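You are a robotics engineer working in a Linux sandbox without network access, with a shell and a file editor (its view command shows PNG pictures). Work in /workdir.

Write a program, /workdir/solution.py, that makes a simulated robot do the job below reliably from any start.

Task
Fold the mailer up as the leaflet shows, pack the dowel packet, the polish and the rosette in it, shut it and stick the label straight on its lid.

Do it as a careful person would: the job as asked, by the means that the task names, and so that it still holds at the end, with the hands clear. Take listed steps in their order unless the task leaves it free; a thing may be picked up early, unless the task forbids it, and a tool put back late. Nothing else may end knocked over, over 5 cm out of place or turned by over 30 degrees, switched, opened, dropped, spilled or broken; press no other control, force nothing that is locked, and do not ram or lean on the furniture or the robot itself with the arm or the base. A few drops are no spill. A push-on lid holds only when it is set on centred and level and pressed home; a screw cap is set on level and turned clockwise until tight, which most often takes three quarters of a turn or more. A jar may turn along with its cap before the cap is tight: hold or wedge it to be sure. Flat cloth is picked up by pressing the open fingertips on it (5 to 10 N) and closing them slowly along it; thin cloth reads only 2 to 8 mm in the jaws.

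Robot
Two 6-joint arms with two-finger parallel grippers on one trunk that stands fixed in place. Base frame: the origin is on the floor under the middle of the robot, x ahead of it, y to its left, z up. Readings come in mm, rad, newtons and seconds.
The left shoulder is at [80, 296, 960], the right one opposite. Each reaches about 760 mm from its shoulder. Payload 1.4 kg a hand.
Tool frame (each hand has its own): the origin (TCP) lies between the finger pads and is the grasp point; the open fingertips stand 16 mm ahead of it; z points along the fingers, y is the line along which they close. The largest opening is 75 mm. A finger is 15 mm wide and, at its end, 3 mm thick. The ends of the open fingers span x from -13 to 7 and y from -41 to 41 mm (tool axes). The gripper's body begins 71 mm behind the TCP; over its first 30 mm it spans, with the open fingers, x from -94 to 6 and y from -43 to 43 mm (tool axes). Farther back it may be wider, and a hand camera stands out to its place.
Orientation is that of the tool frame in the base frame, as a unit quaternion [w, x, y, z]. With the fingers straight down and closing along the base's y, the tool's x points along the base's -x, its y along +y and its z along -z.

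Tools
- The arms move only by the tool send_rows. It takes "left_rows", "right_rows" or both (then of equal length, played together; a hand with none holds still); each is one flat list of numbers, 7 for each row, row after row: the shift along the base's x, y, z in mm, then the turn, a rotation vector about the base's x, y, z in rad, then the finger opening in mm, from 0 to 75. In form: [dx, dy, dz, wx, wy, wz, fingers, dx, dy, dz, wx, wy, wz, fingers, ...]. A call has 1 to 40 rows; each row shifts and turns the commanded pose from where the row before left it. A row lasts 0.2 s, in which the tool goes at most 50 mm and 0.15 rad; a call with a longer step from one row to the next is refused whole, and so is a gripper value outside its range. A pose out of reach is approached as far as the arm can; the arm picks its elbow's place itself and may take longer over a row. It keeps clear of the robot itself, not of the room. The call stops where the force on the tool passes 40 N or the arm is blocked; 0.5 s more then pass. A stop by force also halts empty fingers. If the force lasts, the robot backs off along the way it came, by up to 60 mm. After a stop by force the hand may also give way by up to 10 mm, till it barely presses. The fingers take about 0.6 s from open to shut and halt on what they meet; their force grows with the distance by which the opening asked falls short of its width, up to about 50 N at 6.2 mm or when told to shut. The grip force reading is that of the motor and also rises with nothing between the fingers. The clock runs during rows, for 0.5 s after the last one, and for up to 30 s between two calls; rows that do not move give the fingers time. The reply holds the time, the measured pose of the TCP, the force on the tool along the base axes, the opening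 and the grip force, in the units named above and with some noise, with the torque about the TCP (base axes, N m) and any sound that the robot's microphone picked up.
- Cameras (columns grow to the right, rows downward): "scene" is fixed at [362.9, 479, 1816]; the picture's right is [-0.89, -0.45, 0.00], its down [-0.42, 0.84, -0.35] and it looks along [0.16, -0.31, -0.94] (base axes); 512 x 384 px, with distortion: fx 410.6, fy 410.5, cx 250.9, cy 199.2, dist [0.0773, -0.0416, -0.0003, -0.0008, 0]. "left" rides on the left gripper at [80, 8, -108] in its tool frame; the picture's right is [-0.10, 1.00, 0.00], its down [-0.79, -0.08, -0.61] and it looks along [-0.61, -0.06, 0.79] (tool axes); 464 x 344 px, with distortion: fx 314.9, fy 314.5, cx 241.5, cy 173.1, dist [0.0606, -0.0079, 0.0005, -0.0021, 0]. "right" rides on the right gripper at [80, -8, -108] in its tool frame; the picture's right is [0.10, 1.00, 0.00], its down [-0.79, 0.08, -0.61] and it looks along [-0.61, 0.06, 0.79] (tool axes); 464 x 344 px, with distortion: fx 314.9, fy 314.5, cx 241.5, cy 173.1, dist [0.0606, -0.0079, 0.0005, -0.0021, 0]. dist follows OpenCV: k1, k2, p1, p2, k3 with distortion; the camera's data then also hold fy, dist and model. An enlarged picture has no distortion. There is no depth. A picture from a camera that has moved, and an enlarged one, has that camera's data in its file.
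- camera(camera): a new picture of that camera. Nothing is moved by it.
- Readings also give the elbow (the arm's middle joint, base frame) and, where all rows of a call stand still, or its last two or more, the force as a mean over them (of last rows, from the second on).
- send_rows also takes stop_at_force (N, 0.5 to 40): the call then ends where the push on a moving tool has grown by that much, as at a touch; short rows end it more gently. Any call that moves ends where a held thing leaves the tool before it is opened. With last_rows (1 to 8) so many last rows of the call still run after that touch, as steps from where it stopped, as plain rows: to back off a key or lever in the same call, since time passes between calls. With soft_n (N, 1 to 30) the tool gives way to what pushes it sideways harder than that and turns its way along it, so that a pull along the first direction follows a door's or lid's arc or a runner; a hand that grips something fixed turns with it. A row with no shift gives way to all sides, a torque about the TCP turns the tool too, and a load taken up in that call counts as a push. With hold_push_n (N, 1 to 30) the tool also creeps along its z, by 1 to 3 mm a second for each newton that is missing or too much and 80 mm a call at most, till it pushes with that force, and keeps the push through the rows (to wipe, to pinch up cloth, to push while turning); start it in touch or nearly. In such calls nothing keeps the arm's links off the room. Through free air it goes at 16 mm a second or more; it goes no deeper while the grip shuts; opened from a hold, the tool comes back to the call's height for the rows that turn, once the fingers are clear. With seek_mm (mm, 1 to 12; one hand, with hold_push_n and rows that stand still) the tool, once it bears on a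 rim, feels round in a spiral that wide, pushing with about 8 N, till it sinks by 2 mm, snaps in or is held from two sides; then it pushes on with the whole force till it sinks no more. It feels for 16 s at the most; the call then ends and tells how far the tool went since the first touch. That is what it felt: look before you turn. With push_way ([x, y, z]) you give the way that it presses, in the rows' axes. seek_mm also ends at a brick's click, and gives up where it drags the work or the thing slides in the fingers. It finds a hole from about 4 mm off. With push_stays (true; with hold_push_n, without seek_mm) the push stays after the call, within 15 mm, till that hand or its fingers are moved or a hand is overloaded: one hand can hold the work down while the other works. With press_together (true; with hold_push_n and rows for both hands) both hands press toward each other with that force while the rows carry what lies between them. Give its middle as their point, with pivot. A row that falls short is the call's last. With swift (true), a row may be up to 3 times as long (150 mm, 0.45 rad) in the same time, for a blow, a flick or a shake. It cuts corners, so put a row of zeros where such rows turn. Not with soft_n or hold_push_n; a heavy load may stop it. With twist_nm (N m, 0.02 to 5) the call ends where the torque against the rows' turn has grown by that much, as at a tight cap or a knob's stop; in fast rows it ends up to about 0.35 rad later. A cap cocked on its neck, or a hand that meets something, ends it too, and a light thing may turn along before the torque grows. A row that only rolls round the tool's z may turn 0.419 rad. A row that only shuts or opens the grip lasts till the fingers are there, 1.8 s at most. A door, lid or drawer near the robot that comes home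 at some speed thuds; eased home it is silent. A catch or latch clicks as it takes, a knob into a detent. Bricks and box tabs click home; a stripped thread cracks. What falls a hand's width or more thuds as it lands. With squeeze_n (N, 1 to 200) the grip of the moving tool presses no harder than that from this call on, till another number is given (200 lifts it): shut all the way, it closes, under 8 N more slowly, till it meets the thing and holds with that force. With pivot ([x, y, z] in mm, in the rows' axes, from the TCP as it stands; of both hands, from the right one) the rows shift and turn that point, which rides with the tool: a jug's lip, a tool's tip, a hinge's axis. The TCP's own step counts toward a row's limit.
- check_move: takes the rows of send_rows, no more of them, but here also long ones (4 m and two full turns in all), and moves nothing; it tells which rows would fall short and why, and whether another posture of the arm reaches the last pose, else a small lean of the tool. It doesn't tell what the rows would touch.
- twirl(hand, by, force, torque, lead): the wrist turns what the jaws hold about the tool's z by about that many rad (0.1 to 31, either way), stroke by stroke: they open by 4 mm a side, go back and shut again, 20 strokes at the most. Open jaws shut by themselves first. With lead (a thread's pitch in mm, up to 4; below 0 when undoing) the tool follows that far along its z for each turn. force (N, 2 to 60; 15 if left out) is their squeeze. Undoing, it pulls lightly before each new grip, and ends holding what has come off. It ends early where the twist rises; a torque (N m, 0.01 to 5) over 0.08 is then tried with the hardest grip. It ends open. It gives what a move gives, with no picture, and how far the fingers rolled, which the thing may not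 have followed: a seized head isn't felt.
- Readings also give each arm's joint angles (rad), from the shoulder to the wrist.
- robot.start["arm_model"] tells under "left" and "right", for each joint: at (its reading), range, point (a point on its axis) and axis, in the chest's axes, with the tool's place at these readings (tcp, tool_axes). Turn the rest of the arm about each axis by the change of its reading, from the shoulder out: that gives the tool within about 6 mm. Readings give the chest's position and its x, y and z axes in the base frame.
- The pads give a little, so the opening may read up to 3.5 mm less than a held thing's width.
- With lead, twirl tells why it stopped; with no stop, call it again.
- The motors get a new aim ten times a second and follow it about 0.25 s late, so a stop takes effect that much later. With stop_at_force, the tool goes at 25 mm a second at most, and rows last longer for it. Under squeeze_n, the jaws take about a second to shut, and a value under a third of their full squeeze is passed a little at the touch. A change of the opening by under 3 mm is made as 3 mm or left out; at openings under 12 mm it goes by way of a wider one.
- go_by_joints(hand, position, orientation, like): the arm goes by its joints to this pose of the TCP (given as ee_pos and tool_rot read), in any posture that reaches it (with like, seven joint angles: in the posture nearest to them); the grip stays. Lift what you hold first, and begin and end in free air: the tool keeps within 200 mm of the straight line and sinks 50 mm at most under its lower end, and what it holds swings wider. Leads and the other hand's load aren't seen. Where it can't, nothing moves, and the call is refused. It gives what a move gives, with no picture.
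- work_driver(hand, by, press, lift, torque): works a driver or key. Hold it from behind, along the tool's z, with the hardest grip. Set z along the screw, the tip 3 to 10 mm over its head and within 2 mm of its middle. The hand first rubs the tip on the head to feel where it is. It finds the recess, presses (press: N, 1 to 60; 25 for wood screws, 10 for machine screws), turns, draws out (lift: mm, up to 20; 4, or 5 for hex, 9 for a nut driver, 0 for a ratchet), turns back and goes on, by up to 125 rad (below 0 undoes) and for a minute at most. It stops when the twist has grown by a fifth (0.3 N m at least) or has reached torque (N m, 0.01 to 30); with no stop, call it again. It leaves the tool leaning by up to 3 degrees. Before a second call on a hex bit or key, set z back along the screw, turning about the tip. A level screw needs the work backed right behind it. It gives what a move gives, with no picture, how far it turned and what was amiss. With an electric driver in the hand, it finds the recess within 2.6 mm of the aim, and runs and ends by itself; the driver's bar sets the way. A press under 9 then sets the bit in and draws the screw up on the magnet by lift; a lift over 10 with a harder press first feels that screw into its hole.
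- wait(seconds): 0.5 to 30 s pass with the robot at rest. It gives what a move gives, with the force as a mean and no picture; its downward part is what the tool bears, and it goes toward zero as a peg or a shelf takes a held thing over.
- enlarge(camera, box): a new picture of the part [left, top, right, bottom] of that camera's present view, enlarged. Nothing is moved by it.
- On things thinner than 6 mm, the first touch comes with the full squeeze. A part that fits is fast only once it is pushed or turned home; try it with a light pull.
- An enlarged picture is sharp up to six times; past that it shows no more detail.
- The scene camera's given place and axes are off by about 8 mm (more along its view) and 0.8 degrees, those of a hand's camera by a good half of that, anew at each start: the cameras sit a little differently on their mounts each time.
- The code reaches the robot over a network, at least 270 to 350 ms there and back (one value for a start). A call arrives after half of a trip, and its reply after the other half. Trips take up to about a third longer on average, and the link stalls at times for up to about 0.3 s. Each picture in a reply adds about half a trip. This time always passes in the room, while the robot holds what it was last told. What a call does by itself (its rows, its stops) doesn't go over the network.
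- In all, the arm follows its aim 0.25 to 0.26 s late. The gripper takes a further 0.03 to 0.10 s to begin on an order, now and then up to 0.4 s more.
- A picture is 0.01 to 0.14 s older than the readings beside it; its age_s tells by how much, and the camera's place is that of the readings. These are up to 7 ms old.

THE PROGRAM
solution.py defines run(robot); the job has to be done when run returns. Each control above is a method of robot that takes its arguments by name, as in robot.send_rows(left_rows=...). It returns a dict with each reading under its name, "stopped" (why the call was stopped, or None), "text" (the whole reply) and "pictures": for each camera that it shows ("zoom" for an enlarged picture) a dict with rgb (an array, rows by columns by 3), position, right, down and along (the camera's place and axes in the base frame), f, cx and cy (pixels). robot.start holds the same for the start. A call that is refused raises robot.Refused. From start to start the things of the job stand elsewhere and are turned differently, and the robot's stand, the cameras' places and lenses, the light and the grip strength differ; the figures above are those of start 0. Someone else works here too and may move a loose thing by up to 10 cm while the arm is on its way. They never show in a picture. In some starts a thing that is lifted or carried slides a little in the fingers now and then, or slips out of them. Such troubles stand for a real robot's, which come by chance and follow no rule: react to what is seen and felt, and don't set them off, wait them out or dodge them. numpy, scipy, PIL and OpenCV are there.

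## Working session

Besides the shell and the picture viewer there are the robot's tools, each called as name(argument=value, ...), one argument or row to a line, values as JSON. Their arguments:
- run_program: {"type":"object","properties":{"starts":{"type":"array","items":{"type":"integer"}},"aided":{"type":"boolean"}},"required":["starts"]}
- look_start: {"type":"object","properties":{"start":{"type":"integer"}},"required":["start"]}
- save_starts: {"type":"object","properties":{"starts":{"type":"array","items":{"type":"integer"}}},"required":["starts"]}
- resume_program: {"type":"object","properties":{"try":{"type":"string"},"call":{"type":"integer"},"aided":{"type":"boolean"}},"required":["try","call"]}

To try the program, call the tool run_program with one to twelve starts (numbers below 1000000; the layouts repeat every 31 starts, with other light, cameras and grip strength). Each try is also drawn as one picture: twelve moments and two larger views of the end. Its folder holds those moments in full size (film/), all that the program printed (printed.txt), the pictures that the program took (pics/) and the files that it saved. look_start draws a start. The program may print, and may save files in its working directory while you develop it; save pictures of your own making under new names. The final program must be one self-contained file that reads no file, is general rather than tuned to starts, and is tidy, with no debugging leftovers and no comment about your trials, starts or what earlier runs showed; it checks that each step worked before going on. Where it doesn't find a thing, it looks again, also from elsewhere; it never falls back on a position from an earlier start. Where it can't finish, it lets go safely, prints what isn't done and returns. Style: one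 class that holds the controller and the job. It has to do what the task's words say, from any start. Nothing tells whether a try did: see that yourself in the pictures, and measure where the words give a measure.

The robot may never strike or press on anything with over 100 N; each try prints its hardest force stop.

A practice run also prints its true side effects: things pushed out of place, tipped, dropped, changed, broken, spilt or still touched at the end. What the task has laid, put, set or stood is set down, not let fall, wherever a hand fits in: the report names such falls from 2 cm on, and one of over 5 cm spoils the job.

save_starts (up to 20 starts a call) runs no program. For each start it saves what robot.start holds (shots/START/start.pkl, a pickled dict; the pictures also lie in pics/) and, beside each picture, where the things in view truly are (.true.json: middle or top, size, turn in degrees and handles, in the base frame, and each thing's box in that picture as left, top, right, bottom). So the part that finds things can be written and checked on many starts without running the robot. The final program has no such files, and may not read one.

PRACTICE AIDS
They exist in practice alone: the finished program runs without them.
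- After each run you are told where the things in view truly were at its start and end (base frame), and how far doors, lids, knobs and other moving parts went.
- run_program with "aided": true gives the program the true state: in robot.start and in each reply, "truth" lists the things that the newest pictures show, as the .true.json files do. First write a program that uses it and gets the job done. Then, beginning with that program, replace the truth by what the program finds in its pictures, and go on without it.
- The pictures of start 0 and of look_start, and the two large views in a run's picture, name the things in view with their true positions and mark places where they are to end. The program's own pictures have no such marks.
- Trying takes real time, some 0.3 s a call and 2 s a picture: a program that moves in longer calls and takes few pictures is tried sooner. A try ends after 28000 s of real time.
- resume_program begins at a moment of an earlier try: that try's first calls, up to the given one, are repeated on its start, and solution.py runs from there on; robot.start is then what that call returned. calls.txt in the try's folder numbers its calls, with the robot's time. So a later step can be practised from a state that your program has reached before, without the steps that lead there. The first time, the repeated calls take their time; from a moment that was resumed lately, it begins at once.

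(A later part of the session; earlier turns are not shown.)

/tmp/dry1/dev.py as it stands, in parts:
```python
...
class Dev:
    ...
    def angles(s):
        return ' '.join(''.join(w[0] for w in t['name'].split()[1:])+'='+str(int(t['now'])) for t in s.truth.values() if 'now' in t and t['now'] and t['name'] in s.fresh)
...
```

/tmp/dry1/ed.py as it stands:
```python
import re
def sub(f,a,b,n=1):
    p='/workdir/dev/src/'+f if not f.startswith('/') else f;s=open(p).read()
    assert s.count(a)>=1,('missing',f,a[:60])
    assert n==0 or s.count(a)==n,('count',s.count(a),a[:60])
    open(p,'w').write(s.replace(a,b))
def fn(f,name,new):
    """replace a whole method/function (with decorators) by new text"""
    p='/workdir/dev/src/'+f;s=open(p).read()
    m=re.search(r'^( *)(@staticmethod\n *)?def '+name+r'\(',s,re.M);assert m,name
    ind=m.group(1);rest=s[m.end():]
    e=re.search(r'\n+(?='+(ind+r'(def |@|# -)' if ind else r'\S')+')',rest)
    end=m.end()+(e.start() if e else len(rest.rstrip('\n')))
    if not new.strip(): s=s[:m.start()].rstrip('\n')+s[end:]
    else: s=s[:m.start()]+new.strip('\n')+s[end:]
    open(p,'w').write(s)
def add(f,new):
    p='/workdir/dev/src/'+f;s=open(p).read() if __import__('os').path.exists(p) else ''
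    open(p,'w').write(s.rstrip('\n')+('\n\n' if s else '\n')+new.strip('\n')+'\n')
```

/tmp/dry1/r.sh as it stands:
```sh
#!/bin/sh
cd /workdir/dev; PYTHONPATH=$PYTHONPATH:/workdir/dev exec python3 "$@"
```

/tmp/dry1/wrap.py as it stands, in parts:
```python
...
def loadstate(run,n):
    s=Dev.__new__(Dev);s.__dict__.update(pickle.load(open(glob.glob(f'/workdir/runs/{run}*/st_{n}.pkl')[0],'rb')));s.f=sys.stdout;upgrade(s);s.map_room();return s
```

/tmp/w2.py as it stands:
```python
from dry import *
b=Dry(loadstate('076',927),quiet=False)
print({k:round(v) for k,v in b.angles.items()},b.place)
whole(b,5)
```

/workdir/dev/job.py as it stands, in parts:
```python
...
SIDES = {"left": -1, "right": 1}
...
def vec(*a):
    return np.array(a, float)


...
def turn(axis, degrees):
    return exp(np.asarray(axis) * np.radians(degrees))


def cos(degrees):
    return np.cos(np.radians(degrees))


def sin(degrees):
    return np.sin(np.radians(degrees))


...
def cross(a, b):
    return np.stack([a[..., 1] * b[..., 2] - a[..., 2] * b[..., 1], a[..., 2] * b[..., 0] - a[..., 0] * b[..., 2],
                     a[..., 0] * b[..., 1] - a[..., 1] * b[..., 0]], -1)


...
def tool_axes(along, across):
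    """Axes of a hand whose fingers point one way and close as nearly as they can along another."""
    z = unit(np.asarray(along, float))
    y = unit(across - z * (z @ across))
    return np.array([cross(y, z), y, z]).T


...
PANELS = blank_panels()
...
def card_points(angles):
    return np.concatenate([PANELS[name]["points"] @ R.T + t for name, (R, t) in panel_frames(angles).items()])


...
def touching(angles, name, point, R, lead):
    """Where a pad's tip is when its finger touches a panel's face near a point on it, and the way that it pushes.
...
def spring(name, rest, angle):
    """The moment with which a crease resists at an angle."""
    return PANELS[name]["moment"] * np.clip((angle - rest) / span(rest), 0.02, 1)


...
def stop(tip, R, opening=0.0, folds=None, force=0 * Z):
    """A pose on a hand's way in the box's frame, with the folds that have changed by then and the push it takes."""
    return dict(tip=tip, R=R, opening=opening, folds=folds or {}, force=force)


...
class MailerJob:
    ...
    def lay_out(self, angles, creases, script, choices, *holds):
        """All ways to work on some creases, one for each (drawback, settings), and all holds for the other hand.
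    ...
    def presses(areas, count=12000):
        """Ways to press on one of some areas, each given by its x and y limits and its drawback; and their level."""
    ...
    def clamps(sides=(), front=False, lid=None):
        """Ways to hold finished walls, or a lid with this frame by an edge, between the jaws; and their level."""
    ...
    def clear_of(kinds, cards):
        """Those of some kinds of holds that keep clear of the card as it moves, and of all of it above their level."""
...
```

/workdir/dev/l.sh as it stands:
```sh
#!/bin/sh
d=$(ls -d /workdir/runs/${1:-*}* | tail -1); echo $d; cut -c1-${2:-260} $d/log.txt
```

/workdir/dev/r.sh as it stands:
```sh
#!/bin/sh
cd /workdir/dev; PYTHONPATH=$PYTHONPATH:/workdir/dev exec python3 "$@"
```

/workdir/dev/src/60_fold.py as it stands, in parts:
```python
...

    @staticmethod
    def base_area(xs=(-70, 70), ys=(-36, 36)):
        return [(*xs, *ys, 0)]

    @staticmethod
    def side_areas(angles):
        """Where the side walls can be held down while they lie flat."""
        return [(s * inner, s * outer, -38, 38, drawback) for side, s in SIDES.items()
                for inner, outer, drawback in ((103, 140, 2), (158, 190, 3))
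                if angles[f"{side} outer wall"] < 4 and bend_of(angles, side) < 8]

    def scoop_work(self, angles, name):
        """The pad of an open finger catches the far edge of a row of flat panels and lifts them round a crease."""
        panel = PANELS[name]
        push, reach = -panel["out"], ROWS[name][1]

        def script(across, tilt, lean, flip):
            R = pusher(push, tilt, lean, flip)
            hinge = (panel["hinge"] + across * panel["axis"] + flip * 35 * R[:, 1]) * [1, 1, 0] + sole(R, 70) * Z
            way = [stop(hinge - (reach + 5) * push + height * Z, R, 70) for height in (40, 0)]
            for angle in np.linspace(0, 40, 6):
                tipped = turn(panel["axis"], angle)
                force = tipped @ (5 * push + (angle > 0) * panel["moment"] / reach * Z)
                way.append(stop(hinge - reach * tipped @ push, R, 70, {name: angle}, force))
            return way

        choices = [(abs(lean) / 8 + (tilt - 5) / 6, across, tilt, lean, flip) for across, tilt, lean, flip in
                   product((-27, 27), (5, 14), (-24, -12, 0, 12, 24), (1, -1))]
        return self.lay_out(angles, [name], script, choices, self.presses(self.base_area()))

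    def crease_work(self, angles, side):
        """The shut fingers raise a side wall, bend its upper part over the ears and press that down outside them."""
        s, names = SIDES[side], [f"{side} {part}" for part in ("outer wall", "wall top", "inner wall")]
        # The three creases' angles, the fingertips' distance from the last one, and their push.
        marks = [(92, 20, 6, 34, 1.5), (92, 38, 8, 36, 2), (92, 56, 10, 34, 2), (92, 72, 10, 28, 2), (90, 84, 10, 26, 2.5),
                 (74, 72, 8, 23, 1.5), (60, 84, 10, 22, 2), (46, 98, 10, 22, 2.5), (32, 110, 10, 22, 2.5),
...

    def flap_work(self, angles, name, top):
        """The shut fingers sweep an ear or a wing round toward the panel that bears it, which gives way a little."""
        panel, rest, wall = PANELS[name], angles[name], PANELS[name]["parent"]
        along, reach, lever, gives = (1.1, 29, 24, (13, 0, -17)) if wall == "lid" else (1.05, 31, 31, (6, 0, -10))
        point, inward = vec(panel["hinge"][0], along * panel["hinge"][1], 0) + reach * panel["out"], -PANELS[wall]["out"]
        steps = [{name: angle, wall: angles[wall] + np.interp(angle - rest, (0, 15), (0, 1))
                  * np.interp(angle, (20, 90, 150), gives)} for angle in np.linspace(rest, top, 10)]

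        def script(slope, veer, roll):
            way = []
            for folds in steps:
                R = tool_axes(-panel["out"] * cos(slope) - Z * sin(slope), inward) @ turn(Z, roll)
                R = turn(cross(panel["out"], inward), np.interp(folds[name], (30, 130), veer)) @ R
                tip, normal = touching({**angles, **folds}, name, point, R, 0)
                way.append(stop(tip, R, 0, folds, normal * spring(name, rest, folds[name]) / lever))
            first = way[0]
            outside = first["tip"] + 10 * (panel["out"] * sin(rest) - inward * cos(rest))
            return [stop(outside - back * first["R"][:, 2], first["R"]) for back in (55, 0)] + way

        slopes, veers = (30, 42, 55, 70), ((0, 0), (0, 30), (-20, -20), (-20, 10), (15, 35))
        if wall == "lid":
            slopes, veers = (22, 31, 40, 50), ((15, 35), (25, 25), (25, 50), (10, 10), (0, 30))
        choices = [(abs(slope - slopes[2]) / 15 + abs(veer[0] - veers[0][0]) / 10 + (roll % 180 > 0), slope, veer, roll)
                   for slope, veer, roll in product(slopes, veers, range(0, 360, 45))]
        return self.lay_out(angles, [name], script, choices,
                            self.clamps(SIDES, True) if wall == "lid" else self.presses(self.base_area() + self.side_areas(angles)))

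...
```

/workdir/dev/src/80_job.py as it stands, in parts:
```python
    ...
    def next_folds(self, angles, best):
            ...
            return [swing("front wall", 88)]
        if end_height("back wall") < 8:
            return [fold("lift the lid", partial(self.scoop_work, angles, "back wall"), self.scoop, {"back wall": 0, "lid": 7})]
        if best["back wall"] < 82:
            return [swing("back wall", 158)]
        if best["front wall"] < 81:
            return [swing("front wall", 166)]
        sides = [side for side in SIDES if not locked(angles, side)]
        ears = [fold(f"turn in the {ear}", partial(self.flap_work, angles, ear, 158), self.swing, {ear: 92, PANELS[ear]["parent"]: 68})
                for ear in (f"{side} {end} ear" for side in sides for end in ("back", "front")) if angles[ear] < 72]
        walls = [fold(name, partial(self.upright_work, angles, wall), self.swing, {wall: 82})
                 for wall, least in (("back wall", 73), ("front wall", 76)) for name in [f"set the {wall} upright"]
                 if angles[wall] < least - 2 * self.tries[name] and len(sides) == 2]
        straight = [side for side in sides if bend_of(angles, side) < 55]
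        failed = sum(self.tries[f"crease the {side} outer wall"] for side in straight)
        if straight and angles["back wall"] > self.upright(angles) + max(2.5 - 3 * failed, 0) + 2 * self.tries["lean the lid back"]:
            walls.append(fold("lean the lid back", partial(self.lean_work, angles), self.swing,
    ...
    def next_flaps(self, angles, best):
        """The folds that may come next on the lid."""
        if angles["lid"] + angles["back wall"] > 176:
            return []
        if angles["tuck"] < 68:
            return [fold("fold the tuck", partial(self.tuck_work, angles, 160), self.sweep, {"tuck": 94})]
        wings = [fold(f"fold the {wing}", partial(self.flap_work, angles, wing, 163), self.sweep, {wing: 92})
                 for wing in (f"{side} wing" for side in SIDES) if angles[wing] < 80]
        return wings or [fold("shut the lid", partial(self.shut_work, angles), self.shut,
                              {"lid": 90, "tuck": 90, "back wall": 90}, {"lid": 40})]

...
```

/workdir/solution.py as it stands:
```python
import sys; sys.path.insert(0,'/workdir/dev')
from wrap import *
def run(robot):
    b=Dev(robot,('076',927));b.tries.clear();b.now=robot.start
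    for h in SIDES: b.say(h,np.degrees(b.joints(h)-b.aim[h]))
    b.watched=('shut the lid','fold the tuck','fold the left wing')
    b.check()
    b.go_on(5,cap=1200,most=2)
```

```bash
cd /workdir/dev; cat g.sh f.sh; sh g.sh 078 | cut -c1-230 | sed -n '/fold the tuck/,$p' | tail -120
```

```text
#!/bin/sh
sh /workdir/dev/f.sh $1 ${2:-260} | sed 's/np.float64//g; s/fw=[0-9]* //; s/[lr][fb]e=[0-9]* //g; s/[lr][oi]w=[0-9]* //g; s/[lr]wt=[0-9]* //g' | grep -v "hardest press"
#!/bin/sh
# compact log
sh /workdir/dev/l.sh "$1" ${2:-200} | sed 's/| in.*//; s/ rerr [0-9.]*//; s/ plan \[/ p[/; s/ extra \[/ x[/; s/  */ /g'
[1027] bw=90 rw=5 lw=1 l=17 t=21 
[1028] [160] p[ 0. 3.5 -0.5] more -0.8 lag -18.3 held [-3.8 4.4 -0.7] l tipM [-4.7, 35.7, 136.6] err [-1.0, 24.1, 23.6] F [-3.7, -2.5, 6.3] g 0.0
[1029] bw=90 rw=4 lw=1 l=15 t=21 
[1030] peek bw=90 rw=4 lw=1 l=15 t=21 
[1034] MARK done t 2944.3
[1036] match 1 66.3 183.1 ['tuck']
[1038] match 2 73.0 358.2 []
[1038] seen [409.4, -34.5, -78.6] bw=93 l=9 t=10 | true fw=90 bw=90 rw=0 lw=1 l=11 t=9 (([415.0, -33.0, 743.0], -78.0), ([411.0, -34.0, 741.0], -78.0)) 4.7
[1038] MARK fold the tuck t 2960.7
[1038] fold fold the tuck 7.7
[1038] plan left (5.5, 0, (20, 25), -15, 1) 7.7 [66.0, 40.0, 93.9] [-0.8, 0.1, -0.6] [0.0, 1.0, 0.2] 26.0 0.0
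[1041] refine right [-0.3, -0.3, -2.2] 81.8 157
[1046] hold r tipM [66.1, 39.3, 92.8] err [0.1, -0.7, -1.1] F [-1.7, -0.7, 0.2] g 2.5
[1048] refine left [-2.0, -2.3, -1.0] 91.2 131
[1053] [25] p[ 0. -2.1 -1.6] more 0.0 lag 2.0 held [-0.5 -0.5 -0.1] l tipM [-1.1, 8.2, 181.9] err [-1.6, 0.4, -2.5] F [2.5, 3.4, 1.9] g 0.0
[1054] bw=90 rw=0 lw=1 l=14 t=15 
[1055] [40] p[ 0. -2.1 -2.8] more 0.2 lag 7.4 held [-1.2 -0.6 -0.3] l tipM [-0.8, 2.4, 179.3] err [-1.6, 5.8, 2.4] F [3.1, 3.9, 3.5] g 0.0
[1056] bw=90 rw=0 lw=1 l=15 t=18 
[1057] [40] p[ 0. -2.1 -2.8] more 1.1 lag 3.3 held [-1.7 -0.6 -0.8] l tipM [-0.8, -2.8, 176.0] err [-1.7, 2.8, -0.0] F [1.4, 2.5, 6.3] g 0.0
[1058] bw=90 rw=1 lw=1 l=16 t=25 
[1059] [55] p[ 0. -1.3 -3.2] more 1.5 lag 8.5 held [-2. -0.5 -0.8] l tipM [-0.3, -5.6, 172.6] err [-1.6, 7.1, 5.8] F [0.9, 4.7, 5.8] g 0.0
[1060] bw=90 rw=1 lw=1 l=16 t=30 
[1061] [55] p[ 0. -1.3 -3.2] more 2.6 lag 3.1 held [-2. -0.5 -0.9] l tipM [-0.5, -9.1, 168.2] err [-1.6, 4.2, 1.6] F [-1.6, 1.8, 5.7] g 0.0
[1062] bw=90 rw=1 lw=1 l=16 t=40 
[1063] [70] p[ 0. -0.5 -3.5] more 2.9 lag 2.2 held [-2. -0.5 -0.8] l tipM [0.1, -12.8, 159.0] err [-1.2, 3.6, 2.0] F [2.5, 2.4, 5.8] g 0.0
[1064] bw=90 rw=1 lw=1 l=16 t=58 
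[1065] [85] p[ 0. 0.5 -3.5] more 3.2 lag -6.9 held [-1.6 -0.4 -0.7] l tipM [-0.2, -11.3, 140.9] err [-1.6, 5.7, -6.2] F [0.9, 1.3, 5.7] g 0.0
[1066] bw=90 rw=1 lw=1 l=16 t=93 
[1067] [100] p[ 0. 1.3 -3.2] more 2.4 lag -6.1 held [-1.2 -0.7 -0.6] l tipM [-1.4, -5.0, 134.4] err [-2.8, 9.6, -2.7] F [-0.2, -0.6, 7.0] g 0.0
[1068] bw=90 rw=1 lw=1 l=15 t=107 
[1069] [115] p[ 0. 2.1 -2.8] more 1.6 lag -3.3 held [-0.4 -0.3 -0.3] l tipM [-1.6, 0.2, 131.4] err [-3.2, 9.9, 2.9] F [1.3, -1.5, 6.2] g 0.0
[1070] bw=90 rw=1 lw=1 l=14 t=117 
[1071] [130] p[ 0. 2.8 -2.1] more 1.2 lag 0.1 held [ 1.2 -0.1 -0.1] l tipM [-1.1, 5.9, 129.3] err [-2.0, 7.5, 7.3] F [-1.5, -3.2, 4.4] g 0.0
[1072] bw=90 rw=0 lw=1 l=14 t=125 
[1073] [145] p[ 0. 3.2 -1.3] more 1.2 lag -2.7 held [ 3.6 -0.4 0.1] l tipM [-0.4, 17.1, 121.8] err [-1.0, 7.8, 4.6] F [-1.3, -4.5, 1.5] g 0.0
[1074] bw=90 rw=0 lw=1 l=14 t=143 
[1075] [160] p[ 0. 3.5 -0.5] more 0.9 lag -3.3 held [ 4.5 -1. 0.2] l tipM [1.0, 27.0, 119.8] err [-0.0, 5.1, 5.4] F [-1.4, -5.3, 1.2] g 0.0
[1076] bw=90 rw=-1 lw=1 l=13 t=158 
[1077] peek bw=90 rw=-1 lw=1 l=13 t=158 
[1081] MARK done t 3052.8
[1083] match 1 75.7 213.3 ['tuck']
[1085] match 2 76.2 336.6 []
[1085] seen [415.0, -38.4, -79.0] bw=98 l=2 t=90 | true fw=90 bw=90 rw=0 lw=1 l=12 t=89 (([420.0, -36.0, 743.0], -78.0), ([416.0, -37.0, 741.0], -78.0)) 2.3
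[1085] MARK fold the tuck t 3066.3
[1085] fold fold the left wing 2.0
[1085] plan left (1.6666666666666665, 25, (0, 30), 225) 2.0 [50.0, -51.6, 40.0] [-0.5, 0.0, -0.9] [0.0, 1.0, 0.0] 26.0 0.0
[1088] refine right [0.7, -0.2, -0.3] 51.8 111
[1093] hold r tipM [47.4, -47.6, 45.7] err [-2.6, 4.0, 5.7] F [-0.4, 0.7, 6.1] g 2.8
[1096] refine left [-5.2, -3.4, -0.6] 136.1 178
[1099] [19, 15] p[ 0.7 -1.9 -0.8] more 0.0 lag 5.5 held [-3.3 -0.8 -0.1] l tipM [-115.8, 25.8, 86.7] err [-2.7, 0.0, -2.0] F [-0.5, 3.6, -0.6] g 0.0
[1100] rw=0 lw=17 
[1101] [19, 15] p[ 0.7 -1.9 -0.8] more 0.7 lag 2.4 held [-4.3 -1. 0.1] l tipM [-116.5, 19.6, 87.1] err [-2.1, 0.7, -2.0] F [-0.4, 3.5, 0.0] g 0.0
[1102] rw=0 lw=20 
[1103] [37, 12] p[ 1.3 -1.6 -0.6] more 1.0 lag -17.7 held [-2.6 -0.7 -0.1] l tipM [-110.1, -7.8, 80.3] err [1.5, -16.3, -6.5] F [-0.5, 1.5, -0.8] g 0.0
[1104] rw=0 lw=23 
[1105] [56, 8] p[ 1.8 -1.2 -0.3] more -1.2 lag -4.3 held [-2.1 -0.6 -0.1] l tipM [-103.3, 1.9, 83.1] err [1.0, -5.3, -2.2] F [-0.1, 0.3, 0.3] g 0.0
[1106] rw=0 lw=23 
[1107] [75, 5] p[ 2.1 -0.6 -0.1] more -1.5 lag -2.3 held [-2. -0.5 -0.1] l tipM [-94.0, 0.2, 86.3] err [1.3, -3.9, 0.5] F [1.0, 1.8, -1.7] g 0.0
[1108] rw=0 lw=23 
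[1109] [93, 1] p[2.2 0.1 0. ] more -1.5 lag 0.3 held [-1.9 -0.5 -0.1] l tipM [-85.1, 1.6, 87.2] err [-0.1, -2.1, -0.7] F [-0.1, -0.7, 0.7] g 0.0
[1110] lw=23 l=12 
[1111] [112, -4] p[2. 0.8 0.1] more -1.5 lag -3.7 held [-1.7 -0.4 -0.1] l tipM [-71.0, 10.4, 95.9] err [3.1, 2.0, 4.8] F [-0.6, -0.9, 0.2] g 0.0
[1112] lw=23 l=12 
[1113] [131, -10] p[ 1.7 1.4 -0. ] more -1.5 lag -0.7 held [-1.6 -0.4 -0.3] l tipM [-63.2, 17.7, 95.0] err [0.7, 0.9, 1.1] F [-0.7, 0.0, 0.2] g 0.0
[1114] lw=23 l=11 
[1115] [149, -15] p[ 1.1 1.9 -0.2] more -1.5 lag 2.3 held [-1. -0.5 -0.1] l tipM [-58.8, 27.9, 92.5] err [-2.1, -0.0, -2.4] F [-1.4, -2.3, 0.9] g 0.0
[1116] lw=23 l=7 
[1117] [168, -15] p[ 0.5 2.1 -0.3] more -1.2 lag -0.0 held [-0.6 -0.4 -0.1] l tipM [-53.4, 37.1, 92.3] err [-1.7, 0.7, -2.0] F [-2.0, -2.2, 0.2] g 0.0
[1118] lw=23 l=3 
[1119] peek lw=23 l=3 
[1124] MARK done t 3152.6
[1126] match 1 75.0 233.3 ['left wing']
[1128] match 2 72.6 334.1 []
[1128] seen [425.6, -39.9, -78.7] bw=90 l=9 t=99 lw=-2 | true fw=90 bw=89 rw=0 lw=-3 l=9 t=86 (([432.0, -36.0, 743.0], -78.0), ([428.0, -37.0, 741.0], -78.0
[1128] MARK fold the left wing t 3170.3
[1128] fold fold the left wing 10.3
[1128] plan left (3.1666666666666665, 25, (15, 35), 135) 10.3 [89.7, -28.0, 40.0] [0.0, 0.8, -0.6] [-1.0, 0.0, 0.0] 26.0 0.0
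[1131] refine right [-0.9, 0.1, -1.6] 76.3 174
[1136] hold r tipM [91.0, -26.9, 40.3] err [1.3, 1.1, 0.3] F [-2.0, 0.6, -0.5] g 9.0
[1138] refine left [-1.6, 0.3, -1.9] 44.1 93
[1140] [17, 22] p[ 0.6 -1.9 -0.8] more 0.0 lag -14.7 held [-0.1 -0.7 0.1] l tipM [-113.3, 21.7, 82.0] err [0.2, -13.9, -8.7] F [-0.7, 1.1, -0.6] g 0.0
[1141] rw=0 lw=3 
[1142] [35, 19] p[ 1.3 -1.7 -0.6] more -1.5 lag -4.7 held [-0.2 -0.9 0. ] l tipM [-110.4, 21.0, 83.5] err [0.2, -5.1, -3.2] F [-0.2, 2.8, -0.5] g 0.0
[1143] rw=0 lw=2 
[1144] [54, 15] p[ 1.8 -1.2 -0.3] more -1.5 lag -3.6 held [-0.2 -1. 0.1] l tipM [-102.5, 14.6, 84.1] err [1.3, -4.3, -1.2] F [0.1, 1.3, -0.9] g 0.0
[1145] rw=0 lw=2 
[1146] [73, 12] p[ 2.1 -0.6 -0.1] more -1.5 lag -1.5 held [-0.3 -1.1 0. ] l tipM [-93.0, 11.6, 85.6] err [0.9, -2.7, -0.3] F [0.7, 1.3, -1.5] g 0.0
[1147] rw=0 lw=2 
[1148] [92, 8] p[2.2 0.1 0. ] more -1.5 lag -1.1 held [-0.5 -1.3 0.1] l tipM [-80.8, 11.9, 89.2] err [1.3, -2.0, 1.5] F [0.8, 2.0, -1.3] g 0.0
[1149] rw=0 lw=0 
[1150] [111, 3] p[2. 0.8 0. ] more -1.5 lag 0.4 held [-0.3 -2.3 0.2] l tipM [-71.9, 17.9, 92.8] err [0.8, -0.1, 1.6] F [-0.1, 0.1, -0.9] g 0.0
[1151] lw=-3 
[1152] [130, -3] p[ 1.7 1.4 -0.1] more -1.4 lag 0.2 held [-0.3 -2.8 0.1] l tipM [-63.0, 26.5, 94.8] err [-0.1, 0.5, 1.3] F [-1.4, -2.1, 0.6] g 0.0
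[1153] lw=-7 l=8 
[1154] [149, -8] p[ 1.1 1.9 -0.2] more -1.4 lag 2.0 held [ 0.1 -4.8 0. ] l tipM [-55.4, 36.5, 95.1] err [-0.2, 0.4, 0.5] F [-1.6, -2.2, 1.0] g 0.0
[1155] lw=-12 l=5 
[1156] [168, -8] p[ 0.5 2.1 -0.3] more -1.2 lag 0.4 held [ 0.8 -6.8 0.4] l tipM [-49.4, 47.0, 94.7] err [-1.7, 2.2, 1.7] F [-1.3, -2.7, 1.0] g 0.0
[1157] lw=-15 l=3 
[1158] peek lw=-15 l=3 
[1162] MARK done t 3249.8
[1164] match 1 78.7 252.7 ['left wing']
[1166] match 2 64.7 170.5 []
[1166] seen [425.9, -50.3, -80.6] bw=90 l=9 t=98 lw=-2 | true fw=90 bw=89 rw=0 lw=-3 l=9 t=86 (([432.0, -47.0, 743.0], -80.0), ([428.0, -48.0, 741.0], -80.0
[1166] MARK fold the left wing t 3266.5
[1166] fold fold the left wing 11.5
[1166] Traceback (most recent call last):
 File "/workdir/dev/wrap.py", line 82, in go_on
 s.persist(step);s.mark('STEP '+name)
 ~~~~~~~~~^^^^^^
 File "/workdir/dev/job.py", line 2450, in persist
 if not step():
 ~~~~^^
 File "/workdir/dev/job.py", line 2315, in fold_once
 self.begin(name)
 ~~~~~~~~~~^^^^^^
 File "/workdir/dev/wrap.py", line 87, in begin
 if s.tries[name]>getattr(s,'most',9): raise TimeoutError('tries '+name)
 ^^^^^^^^^^^^^^^^^^^^^^^^^^^^^^^^^
TimeoutError: tries fold the left wing
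```

```bash
cd /workdir/dev; cat > /tmp/w1.py <<'E'
from off import *
b=loadstate('078',1085)
for lid in (0,6,11,15,20,25):
  for tuck in (85,100):
    a={**b.angles,'back wall':89.5,'lid':lid,'tuck':tuck}
    for wing in('left wing','right wing'):
        cards=[card_points({**a,wing:x}) for x in range(0,170,18)]
        H=b.clear_of([b.clamps(SIDES,True)],cards)
        t=H['tip'][:,0]
        print(lid,tuck,wing,len(t),'L',(t[:,0]<-85).sum(),'R',(t[:,0]>85).sum(),'F',(t[:,1]<-50).sum(),[(int(p[0]),int(p[1]),int(np.degrees(np.arccos(-R[2,2]))),int(np.sign(R[2,0]))) for p,R in zip(t,H['R'][:,0]) if p[0]>0][:14])
        a[wing]=92
E
./r.sh /tmp/w1.py
```

```text
0 85 left wing 174 L 32 R 36 F 106 [(89, -24, 39, -1), (89, -18, 14, 1), (89, -18, 45, -1), (89, -18, 50, -1), (89, -12, 14, 1), (89, -12, 19, 1), (89, -12, 45, -1), (89, -12, 50, -1), (89, -12, 54, -1), (89, -6, 14, 1), (89, -6, 19, 1), (89, -6, 25, 1), (89, -6, 50, -1), (89, -6, 54, -1)]
0 85 right wing 157 L 31 R 32 F 94 [(89, -24, 39, -1), (89, -18, 14, 1), (89, -18, 45, -1), (89, -18, 50, -1), (89, -12, 14, 1), (89, -12, 19, 1), (89, -12, 45, -1), (89, -12, 50, -1), (89, -12, 54, -1), (89, -6, 14, 1), (89, -6, 19, 1), (89, -6, 25, 1), (89, -6, 50, -1), (89, -6, 54, -1)]
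0 100 left wing 145 L 35 R 37 F 73 [(89, -24, 9, 1), (89, -24, 39, -1), (89, -18, 9, 1), (89, -18, 14, 1), (89, -18, 39, -1), (89, -18, 45, -1), (89, -18, 50, -1), (89, -12, 14, 1), (89, -12, 19, 1), (89, -12, 45, -1), (89, -12, 50, -1), (89, -12, 54, -1), (89, -6, 14, 1), (89, -6, 19, 1)]
0 100 right wing 129 L 34 R 35 F 60 [(89, -24, 9, 1), (89, -24, 39, -1), (89, -18, 9, 1), (89, -18, 14, 1), (89, -18, 39, -1), (89, -18, 45, -1), (89, -18, 50, -1), (89, -12, 14, 1), (89, -12, 19, 1), (89, -12, 45, -1), (89, -12, 50, -1), (89, -12, 54, -1), (89, -6, 14, 1), (89, -6, 19, 1)]
6 85 left wing 53 L 19 R 25 F 9 [(89, -18, 14, 1), (89, -18, 50, -1), (89, -12, 14, 1), (89, -12, 19, 1), (89, -12, 50, -1), (89, -12, 54, -1), (89, -6, 9, 1), (89, -6, 14, 1), (89, -6, 19, 1), (89, -6, 25, 1), (89, -6, 54, -1), (89, -6, 59, -1), (89, 0, 9, 1), (89, 0, 14, 1)]
6 85 right wing 38 L 19 R 19 F 0 [(89, -18, 14, 1), (89, -18, 50, -1), (89, -12, 14, 1), (89, -12, 19, 1), (89, -12, 50, -1), (89, -12, 54, -1), (89, -6, 9, 1), (89, -6, 14, 1), (89, -6, 19, 1), (89, -6, 25, 1), (89, -6, 54, -1), (89, -6, 59, -1), (89, 0, 14, 1), (89, 0, 19, 1)]
6 100 left wing 71 L 24 R 30 F 17 [(89, -24, 39, -1), (89, -18, 14, 1), (89, -18, 45, -1), (89, -18, 50, -1), (89, -12, 14, 1), (89, -12, 19, 1), (89, -12, 50, -1), (89, -12, 54, -1), (89, -6, 9, 1), (89, -6, 14, 1), (89, -6, 19, 1), (89, -6, 25, 1), (89, -6, 50, -1), (89, -6, 54, -1)]
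6 100 right wing 58 L 24 R 24 F 10 [(89, -24, 39, -1), (89, -18, 14, 1), (89, -18, 45, -1), (89, -18, 50, -1), (89, -12, 14, 1), (89, -12, 19, 1), (89, -12, 50, -1), (89, -12, 54, -1), (89, -6, 9, 1), (89, -6, 14, 1), (89, -6, 19, 1), (89, -6, 25, 1), (89, -6, 50, -1), (89, -6, 54, -1)]
11 85 left wing 39 L 15 R 21 F 3 [(89, -24, 9, 1), (89, -18, 4, 1), (89, -18, 9, 1), (89, -18, 14, 1), (89, -12, 9, 1), (89, -12, 14, 1), (89, -12, 19, 1), (89, -12, 54, -1), (89, -6, 14, 1), (89, -6, 19, 1), (89, -6, 25, 1), (89, -6, 59, -1), (89, 0, 14, 1), (89, 0, 19, 1)]
11 85 right wing 29 L 14 R 15 F 0 [(89, -24, 9, 1), (89, -18, 4, 1), (89, -18, 9, 1), (89, -18, 14, 1), (89, -12, 9, 1), (89, -12, 14, 1), (89, -12, 19, 1), (89, -12, 54, -1), (89, -6, 14, 1), (89, -6, 19, 1), (89, -6, 25, 1), (89, -6, 59, -1), (89, 0, 19, 1), (89, 0, 25, 1)]
11 100 left wing 61 L 24 R 30 F 7 [(89, -24, 0, 0), (89, -24, 9, 1), (89, -24, 39, -1), (89, -18, 4, 1), (89, -18, 9, 1), (89, -18, 14, 1), (89, -18, 45, -1), (89, -18, 50, -1), (89, -12, 9, 1), (89, -12, 14, 1), (89, -12, 19, 1), (89, -12, 50, -1), (89, -12, 54, -1), (89, -6, 14, 1)]
11 100 right wing 51 L 23 R 24 F 4 [(89, -24, 0, 0), (89, -24, 9, 1), (89, -24, 39, -1), (89, -18, 4, 1), (89, -18, 9, 1), (89, -18, 14, 1), (89, -18, 45, -1), (89, -18, 50, -1), (89, -12, 9, 1), (89, -12, 14, 1), (89, -12, 19, 1), (89, -12, 50, -1), (89, -12, 54, -1), (89, -6, 14, 1)]
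15 85 left wing 22 L 8 R 13 F 1 [(89, -24, 9, 1), (89, -18, 9, 1), (89, -18, 14, 1), (89, -12, 14, 1), (89, -12, 19, 1), (89, -6, 19, 1), (89, -6, 25, 1), (89, -6, 59, -1), (89, 0, 19, 1), (89, 0, 25, 1), (89, 6, 25, 1), (89, 6, 29, 1), (89, 12, 29, 1), (29, -51, 29, 1)]
15 85 right wing 16 L 8 R 8 F 0 [(89, -24, 9, 1), (89, -18, 9, 1), (89, -18, 14, 1), (89, -12, 14, 1), (89, -12, 19, 1), (89, -6, 19, 1), (89, -6, 25, 1), (89, -6, 59, -1)]
15 100 left wing 47 L 19 R 24 F 4 [(89, -30, 0, 0), (89, -24, 4, 1), (89, -24, 9, 1), (89, -18, 4, 1), (89, -18, 9, 1), (89, -18, 14, 1), (89, -18, 50, -1), (89, -12, 9, 1), (89, -12, 14, 1), (89, -12, 19, 1), (89, -12, 50, -1), (89, -12, 54, -1), (89, -6, 14, 1), (89, -6, 19, 1)]
15 100 right wing 39 L 18 R 19 F 2 [(89, -30, 0, 0), (89, -24, 4, 1), (89, -24, 9, 1), (89, -18, 4, 1), (89, -18, 9, 1), (89, -18, 14, 1), (89, -18, 50, -1), (89, -12, 9, 1), (89, -12, 14, 1), (89, -12, 19, 1), (89, -12, 50, -1), (89, -12, 54, -1), (89, -6, 14, 1), (89, -6, 19, 1)]
20 85 left wing 10 L 4 R 6 F 0 [(89, -24, 9, 1), (89, -18, 14, 1), (89, -12, 19, 1), (89, -6, 25, 1), (89, 0, 25, 1), (89, 6, 29, 1)]
20 85 right wing 7 L 3 R 4 F 0 [(89, -24, 9, 1), (89, -18, 14, 1), (89, -12, 19, 1), (89, -6, 25, 1)]
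20 100 left wing 14 L 7 R 7 F 0 [(89, -24, 4, 1), (89, -24, 9, 1), (89, -18, 14, 1), (89, -12, 19, 1), (89, -12, 54, -1), (89, -6, 25, 1), (89, -6, 59, -1)]
20 100 right wing 13 L 6 R 7 F 0 [(89, -24, 4, 1), (89, -24, 9, 1), (89, -18, 14, 1), (89, -12, 19, 1), (89, -12, 54, -1), (89, -6, 25, 1), (89, -6, 59, -1)]
25 85 left wing 0 L 0 R 0 F 0 []
25 85 right wing 0 L 0 R 0 F 0 []
25 100 left wing 4 L 2 R 2 F 0 [(89, -24, 9, 1), (89, -18, 14, 1)]
25 100 right wing 3 L 1 R 2 F 0 [(89, -24, 9, 1), (89, -18, 14, 1)]
```

```bash
cd /workdir/dev; cat > /tmp/e.py <<'E'
from ed import *
fn('60_fold.py','flap_work','''
    @staticmethod
    def flap_way(angles, name, top, along, reach, lever, gives, slope, veer, roll):
        """The shut fingers sweep an ear or a wing round toward the panel that bears it, which gives way a little."""
        panel, rest, wall = PANELS[name], angles[name], PANELS[name]["parent"]
        point, inward = vec(panel["hinge"][0], along, 0) + reach * panel["out"], -PANELS[wall]["out"]
        way = []
        for angle in np.linspace(rest, top, 10):
            give = np.interp(angle - rest, (0, 15), (0, 1)) * np.interp(angle, (20, 90, 150), gives)
            folds = {name: angle, wall: angles[wall] + give}
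            R = tool_axes(-panel["out"] * cos(slope) - Z * sin(slope), inward) @ turn(Z, roll)
            R = turn(cross(panel["out"], inward), np.interp(angle, (30, 130), veer)) @ R
            tip, normal = touching({**angles, **folds}, name, point, R, 0)
            way.append(stop(tip, R, 0, folds, normal * spring(name, rest, angle) / lever))
        first = way[0]
        outside = first["tip"] + 10 * (panel["out"] * sin(rest) - inward * cos(rest))
        return [stop(outside - back * first["R"][:, 2], first["R"]) for back in (55, 0)] + way

    @staticmethod
    def flap_choices(slopes, veers):
        return [(abs(slope - slopes[2]) / 15 + abs(veer[0] - veers[0][0]) / 10 + (roll % 180 > 0), slope, veer, roll)
                for slope, veer, roll in product(slopes, veers, range(0, 360, 45))]

    def ear_work(self, angles, name):
        script = partial(self.flap_way, angles, name, 158, 1.05 * PANELS[name]["hinge"][1], 31, 31, (6, 0, -10))
        choices = self.flap_choices((30, 42, 55, 70), ((0, 0), (0, 30), (-20, -20), (-20, 10), (15, 35)))
        return self.lay_out(angles, [name], script, choices, self.presses(self.base_area() + self.side_areas(angles)))

    def wing_work(self, angles, name):
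        """The other hand clamps a wall, where the lid may come to lean on it."""
        script = partial(self.flap_way, angles, name, 163, 153, 30, 24, (13, 0, -17))
        choices = self.flap_choices((22, 31, 40, 50), ((15, 35), (25, 25), (25, 50), (10, 10), (0, 30)))
        cards = [card_points({**angles, name: angle}) for angle in np.linspace(angles[name], 163, 10)]
        return dict(self.lay_out(angles, [name], script, choices), holds=self.clear_of([self.clamps(SIDES, True)], cards))
''')
sub('80_job.py','partial(self.flap_work, angles, ear, 158)','partial(self.ear_work, angles, ear)')
sub('80_job.py','partial(self.flap_work, angles, wing, 163)','partial(self.wing_work, angles, wing)')
E
./r.sh /tmp/e.py; sh build.sh; grep -n flap_work *.py | head;  time ./r.sh /tmp/w2.py 2>&1 | tail -40
```

```text
{'front wall': 88, 'back wall': 90, 'lid': 11, 'tuck': 0, 'left front ear': 89, 'right front ear': 89, 'left back ear': 89, 'right back ear': 89, 'left wing': 0, 'right wing': 0, 'left outer wall': 89, 'right outer wall': 89, 'left wall top': 86, 'right wall top': 86, 'left inner wall': 92, 'right inner wall': 92} [ 452.18058754  133.62948016 -110.13597663]
    fold fold the tuck None
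    best 280.8 4 40
    target [377.2, 118.6, -102.6] ('left', 6, array([ 377.18058754,  118.62948016, -102.63597663]))
 @1[377, 119, -103]    fold fold the tuck 9.0
    plan right (3.0, 0, 35, 30, -1) 9.0 [-66.0, 44.0, 94.1] [0.7, 0.1, -0.7] [0.0, -1.0, -0.2] 26.0 0.0
  ftt:r 9    fold fold the left wing 12.8
    plan left (1.0, 40, (25, 25), 0) 12.8 [89.7, 0.0, 42.0] [0.0, 0.4, -0.9] [1.0, 0.0, 0.0] 26.0 0.0
  ftlw:l 13    fold fold the right wing 10.7
    plan right (1.0, 40, (15, 35), 270) 10.7 [-89.7, -6.0, 42.0] [0.0, 0.8, -0.6] [-1.0, 0.0, 0.0] 26.0 0.0
  ftrw:r 11    fold shut the lid 11.0
    plan left (4.0, (0, 25), -10, -1) 11.0
  stl:l 11 <stm>    label right (0.0, 1, [52, 0, -1]) 6.1 (array([ 582.80603027, -161.95866394,  815.        ]), np.float64(-150.14734077453613)) {'name': 'label', 'centre': [587.0, -159.0, 815.0], 'size': [60.0, 80.0, 0.0], 'yaw': -59.0, 'tilt': 0, 'foot_top_z': [815.0, 816.0]}
    near (array([ 582.80603027, -161.95866394,  815.        ]), np.float64(-150.14734077453613))
 <ttl> <liotl>    plan left (0.0, 1, 0, -1) 15.0
  :l 15 <pio>  | 414s cpu 17
real	0m17.922s
user	0m17.616s
sys	0m0.327s
```

```bash
cd /workdir/dev; cat > bgdry.sh <<'E'
#!/bin/sh
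# background dry run on a copy
rm -rf /tmp/dry1; mkdir /tmp/dry1; cp /workdir/dev/*.py /tmp/dry1; cd /tmp/dry1
OMP_NUM_THREADS=1 OPENBLAS_NUM_THREADS=1 nohup nice -n 15 python3 dry.py "$@" > /tmp/dry1/out.txt 2>&1 &
E
sh bgdry.sh $(seq 0 30); sed -i "s/b.watched=.*/b.watched=('shut the lid','fold the right wing','fold the left wing')/; s/most=2/most=3/" /workdir/solution.py; sleep 20; cat /tmp/dry1/out.txt
```

```text
(no output)
```

resume_program(
  try="076_start20",
  call=927,
  aided=true,
)

```text
start 20: the program ran to its end; ended at 2980 s after 106 calls; force stops 0; side effects: none; picture: runs/079_start20/film.png
truly, at the start (base frame, mm): mailer middle [453.0, 93.0, 741.0], turned -108.0 degrees; dowel packet middle [427.0, -198.0, 750.0], turned 113.0 degrees; mailer inside top [456.0, 92.0, 743.0], turned -108.0 degrees; polish middle [323.0, -365.0, 749.0], turned -75.0 degrees; rosette middle [418.0, -281.0, 749.0], turned 3.0 degrees; label middle [587.0, -159.0, 815.0], turned -59.0 degrees; mailer right front ear middle [346.0, 10.0, 741.0], turned to -0.0 degrees (shut 90.0, open 0.0); mailer front wall middle [378.0, 117.0, 741.0], turned to 0.0 degrees (shut 90.0, open 0.0); mailer right outer wall middle [416.0, -21.0, 741.0], turned to -0.0 degrees (shut 90.0, open 0.0); mailer right wall top middle [407.0, -49.0, 741.0], turned to -0.0 degrees (shut 90.0, open 0.0); mailer right inner wall middle [398.0, -77.0, 741.0], turned to 0.0 degrees (shut 90.0, open 0.0); mailer left front ear middle [413.0, 224.0, 741.0], turned to -0.0 degrees (shut 90.0, open 0.0); mailer right back ear middle [492.0, -37.0, 741.0], turned to 0.0 degrees (shut 90.0, open 0.0); mailer back wall middle [527.0, 70.0, 741.0], turned to -0.0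 degrees (shut 90.0, open 0.0); mailer left outer wall middle [489.0, 208.0, 741.0], turned to -0.0 degrees (shut 90.0, open 0.0); label feeder middle [624.0, -137.0, 777.0], turned -59.0 degrees
truly, at the end (base frame, mm): mailer middle [409.0, 97.0, 741.0], turned -100.0 degrees; dowel packet middle [427.0, -198.0, 750.0], turned 113.0 degrees; mailer inside top [413.0, 96.0, 743.0], turned -100.0 degrees; polish middle [323.0, -365.0, 749.0], turned -75.0 degrees; rosette middle [418.0, -281.0, 749.0], turned 3.0 degrees; label middle [587.0, -159.0, 815.0], turned -59.0 degrees; hinge packet middle [455.0, 485.0, 749.0], turned -98.0 degrees; glide packet middle [500.0, 390.0, 750.0], turned -86.0 degrees
truly, parts that move: mailer right front ear turns from 90 (shut) to 0 (open) degrees: -0 at the start, -0 to -0 on the way, -0 at the end; mailer front wall turns from 90 (shut) to 0 (open) degrees: 0 at the start, 0 to 89.5 on the way, 89.5 at the end; mailer right outer wall turns from 90 (shut) to 0 (open) degrees: -0 at the start, -0 to -0 on the way, -0 at the end; mailer right wall top turns from 90 (shut) to 0 (open) degrees: -0 at the start, -0 to 80.5 on the way, 80.5 at the end; mailer right inner wall turns from 90 (shut) to 0 (open) degrees: 0 at the start, 0 to 98.7 on the way, 98.7 at the end; mailer left front ear turns from 90 (shut) to 0 (open) degrees: -0 at the start, -0 to 89.5 on the way, 89.4 at the end; mailer right back ear turns from 90 (shut) to 0 (open) degrees: 0 at the start, 0 to 0 on the way, 0 at the end; mailer back wall turns from 90 (shut) to 0 (open) degrees: -0 at the start, -0 to 90.7 on the way, 90.3 at the end
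```

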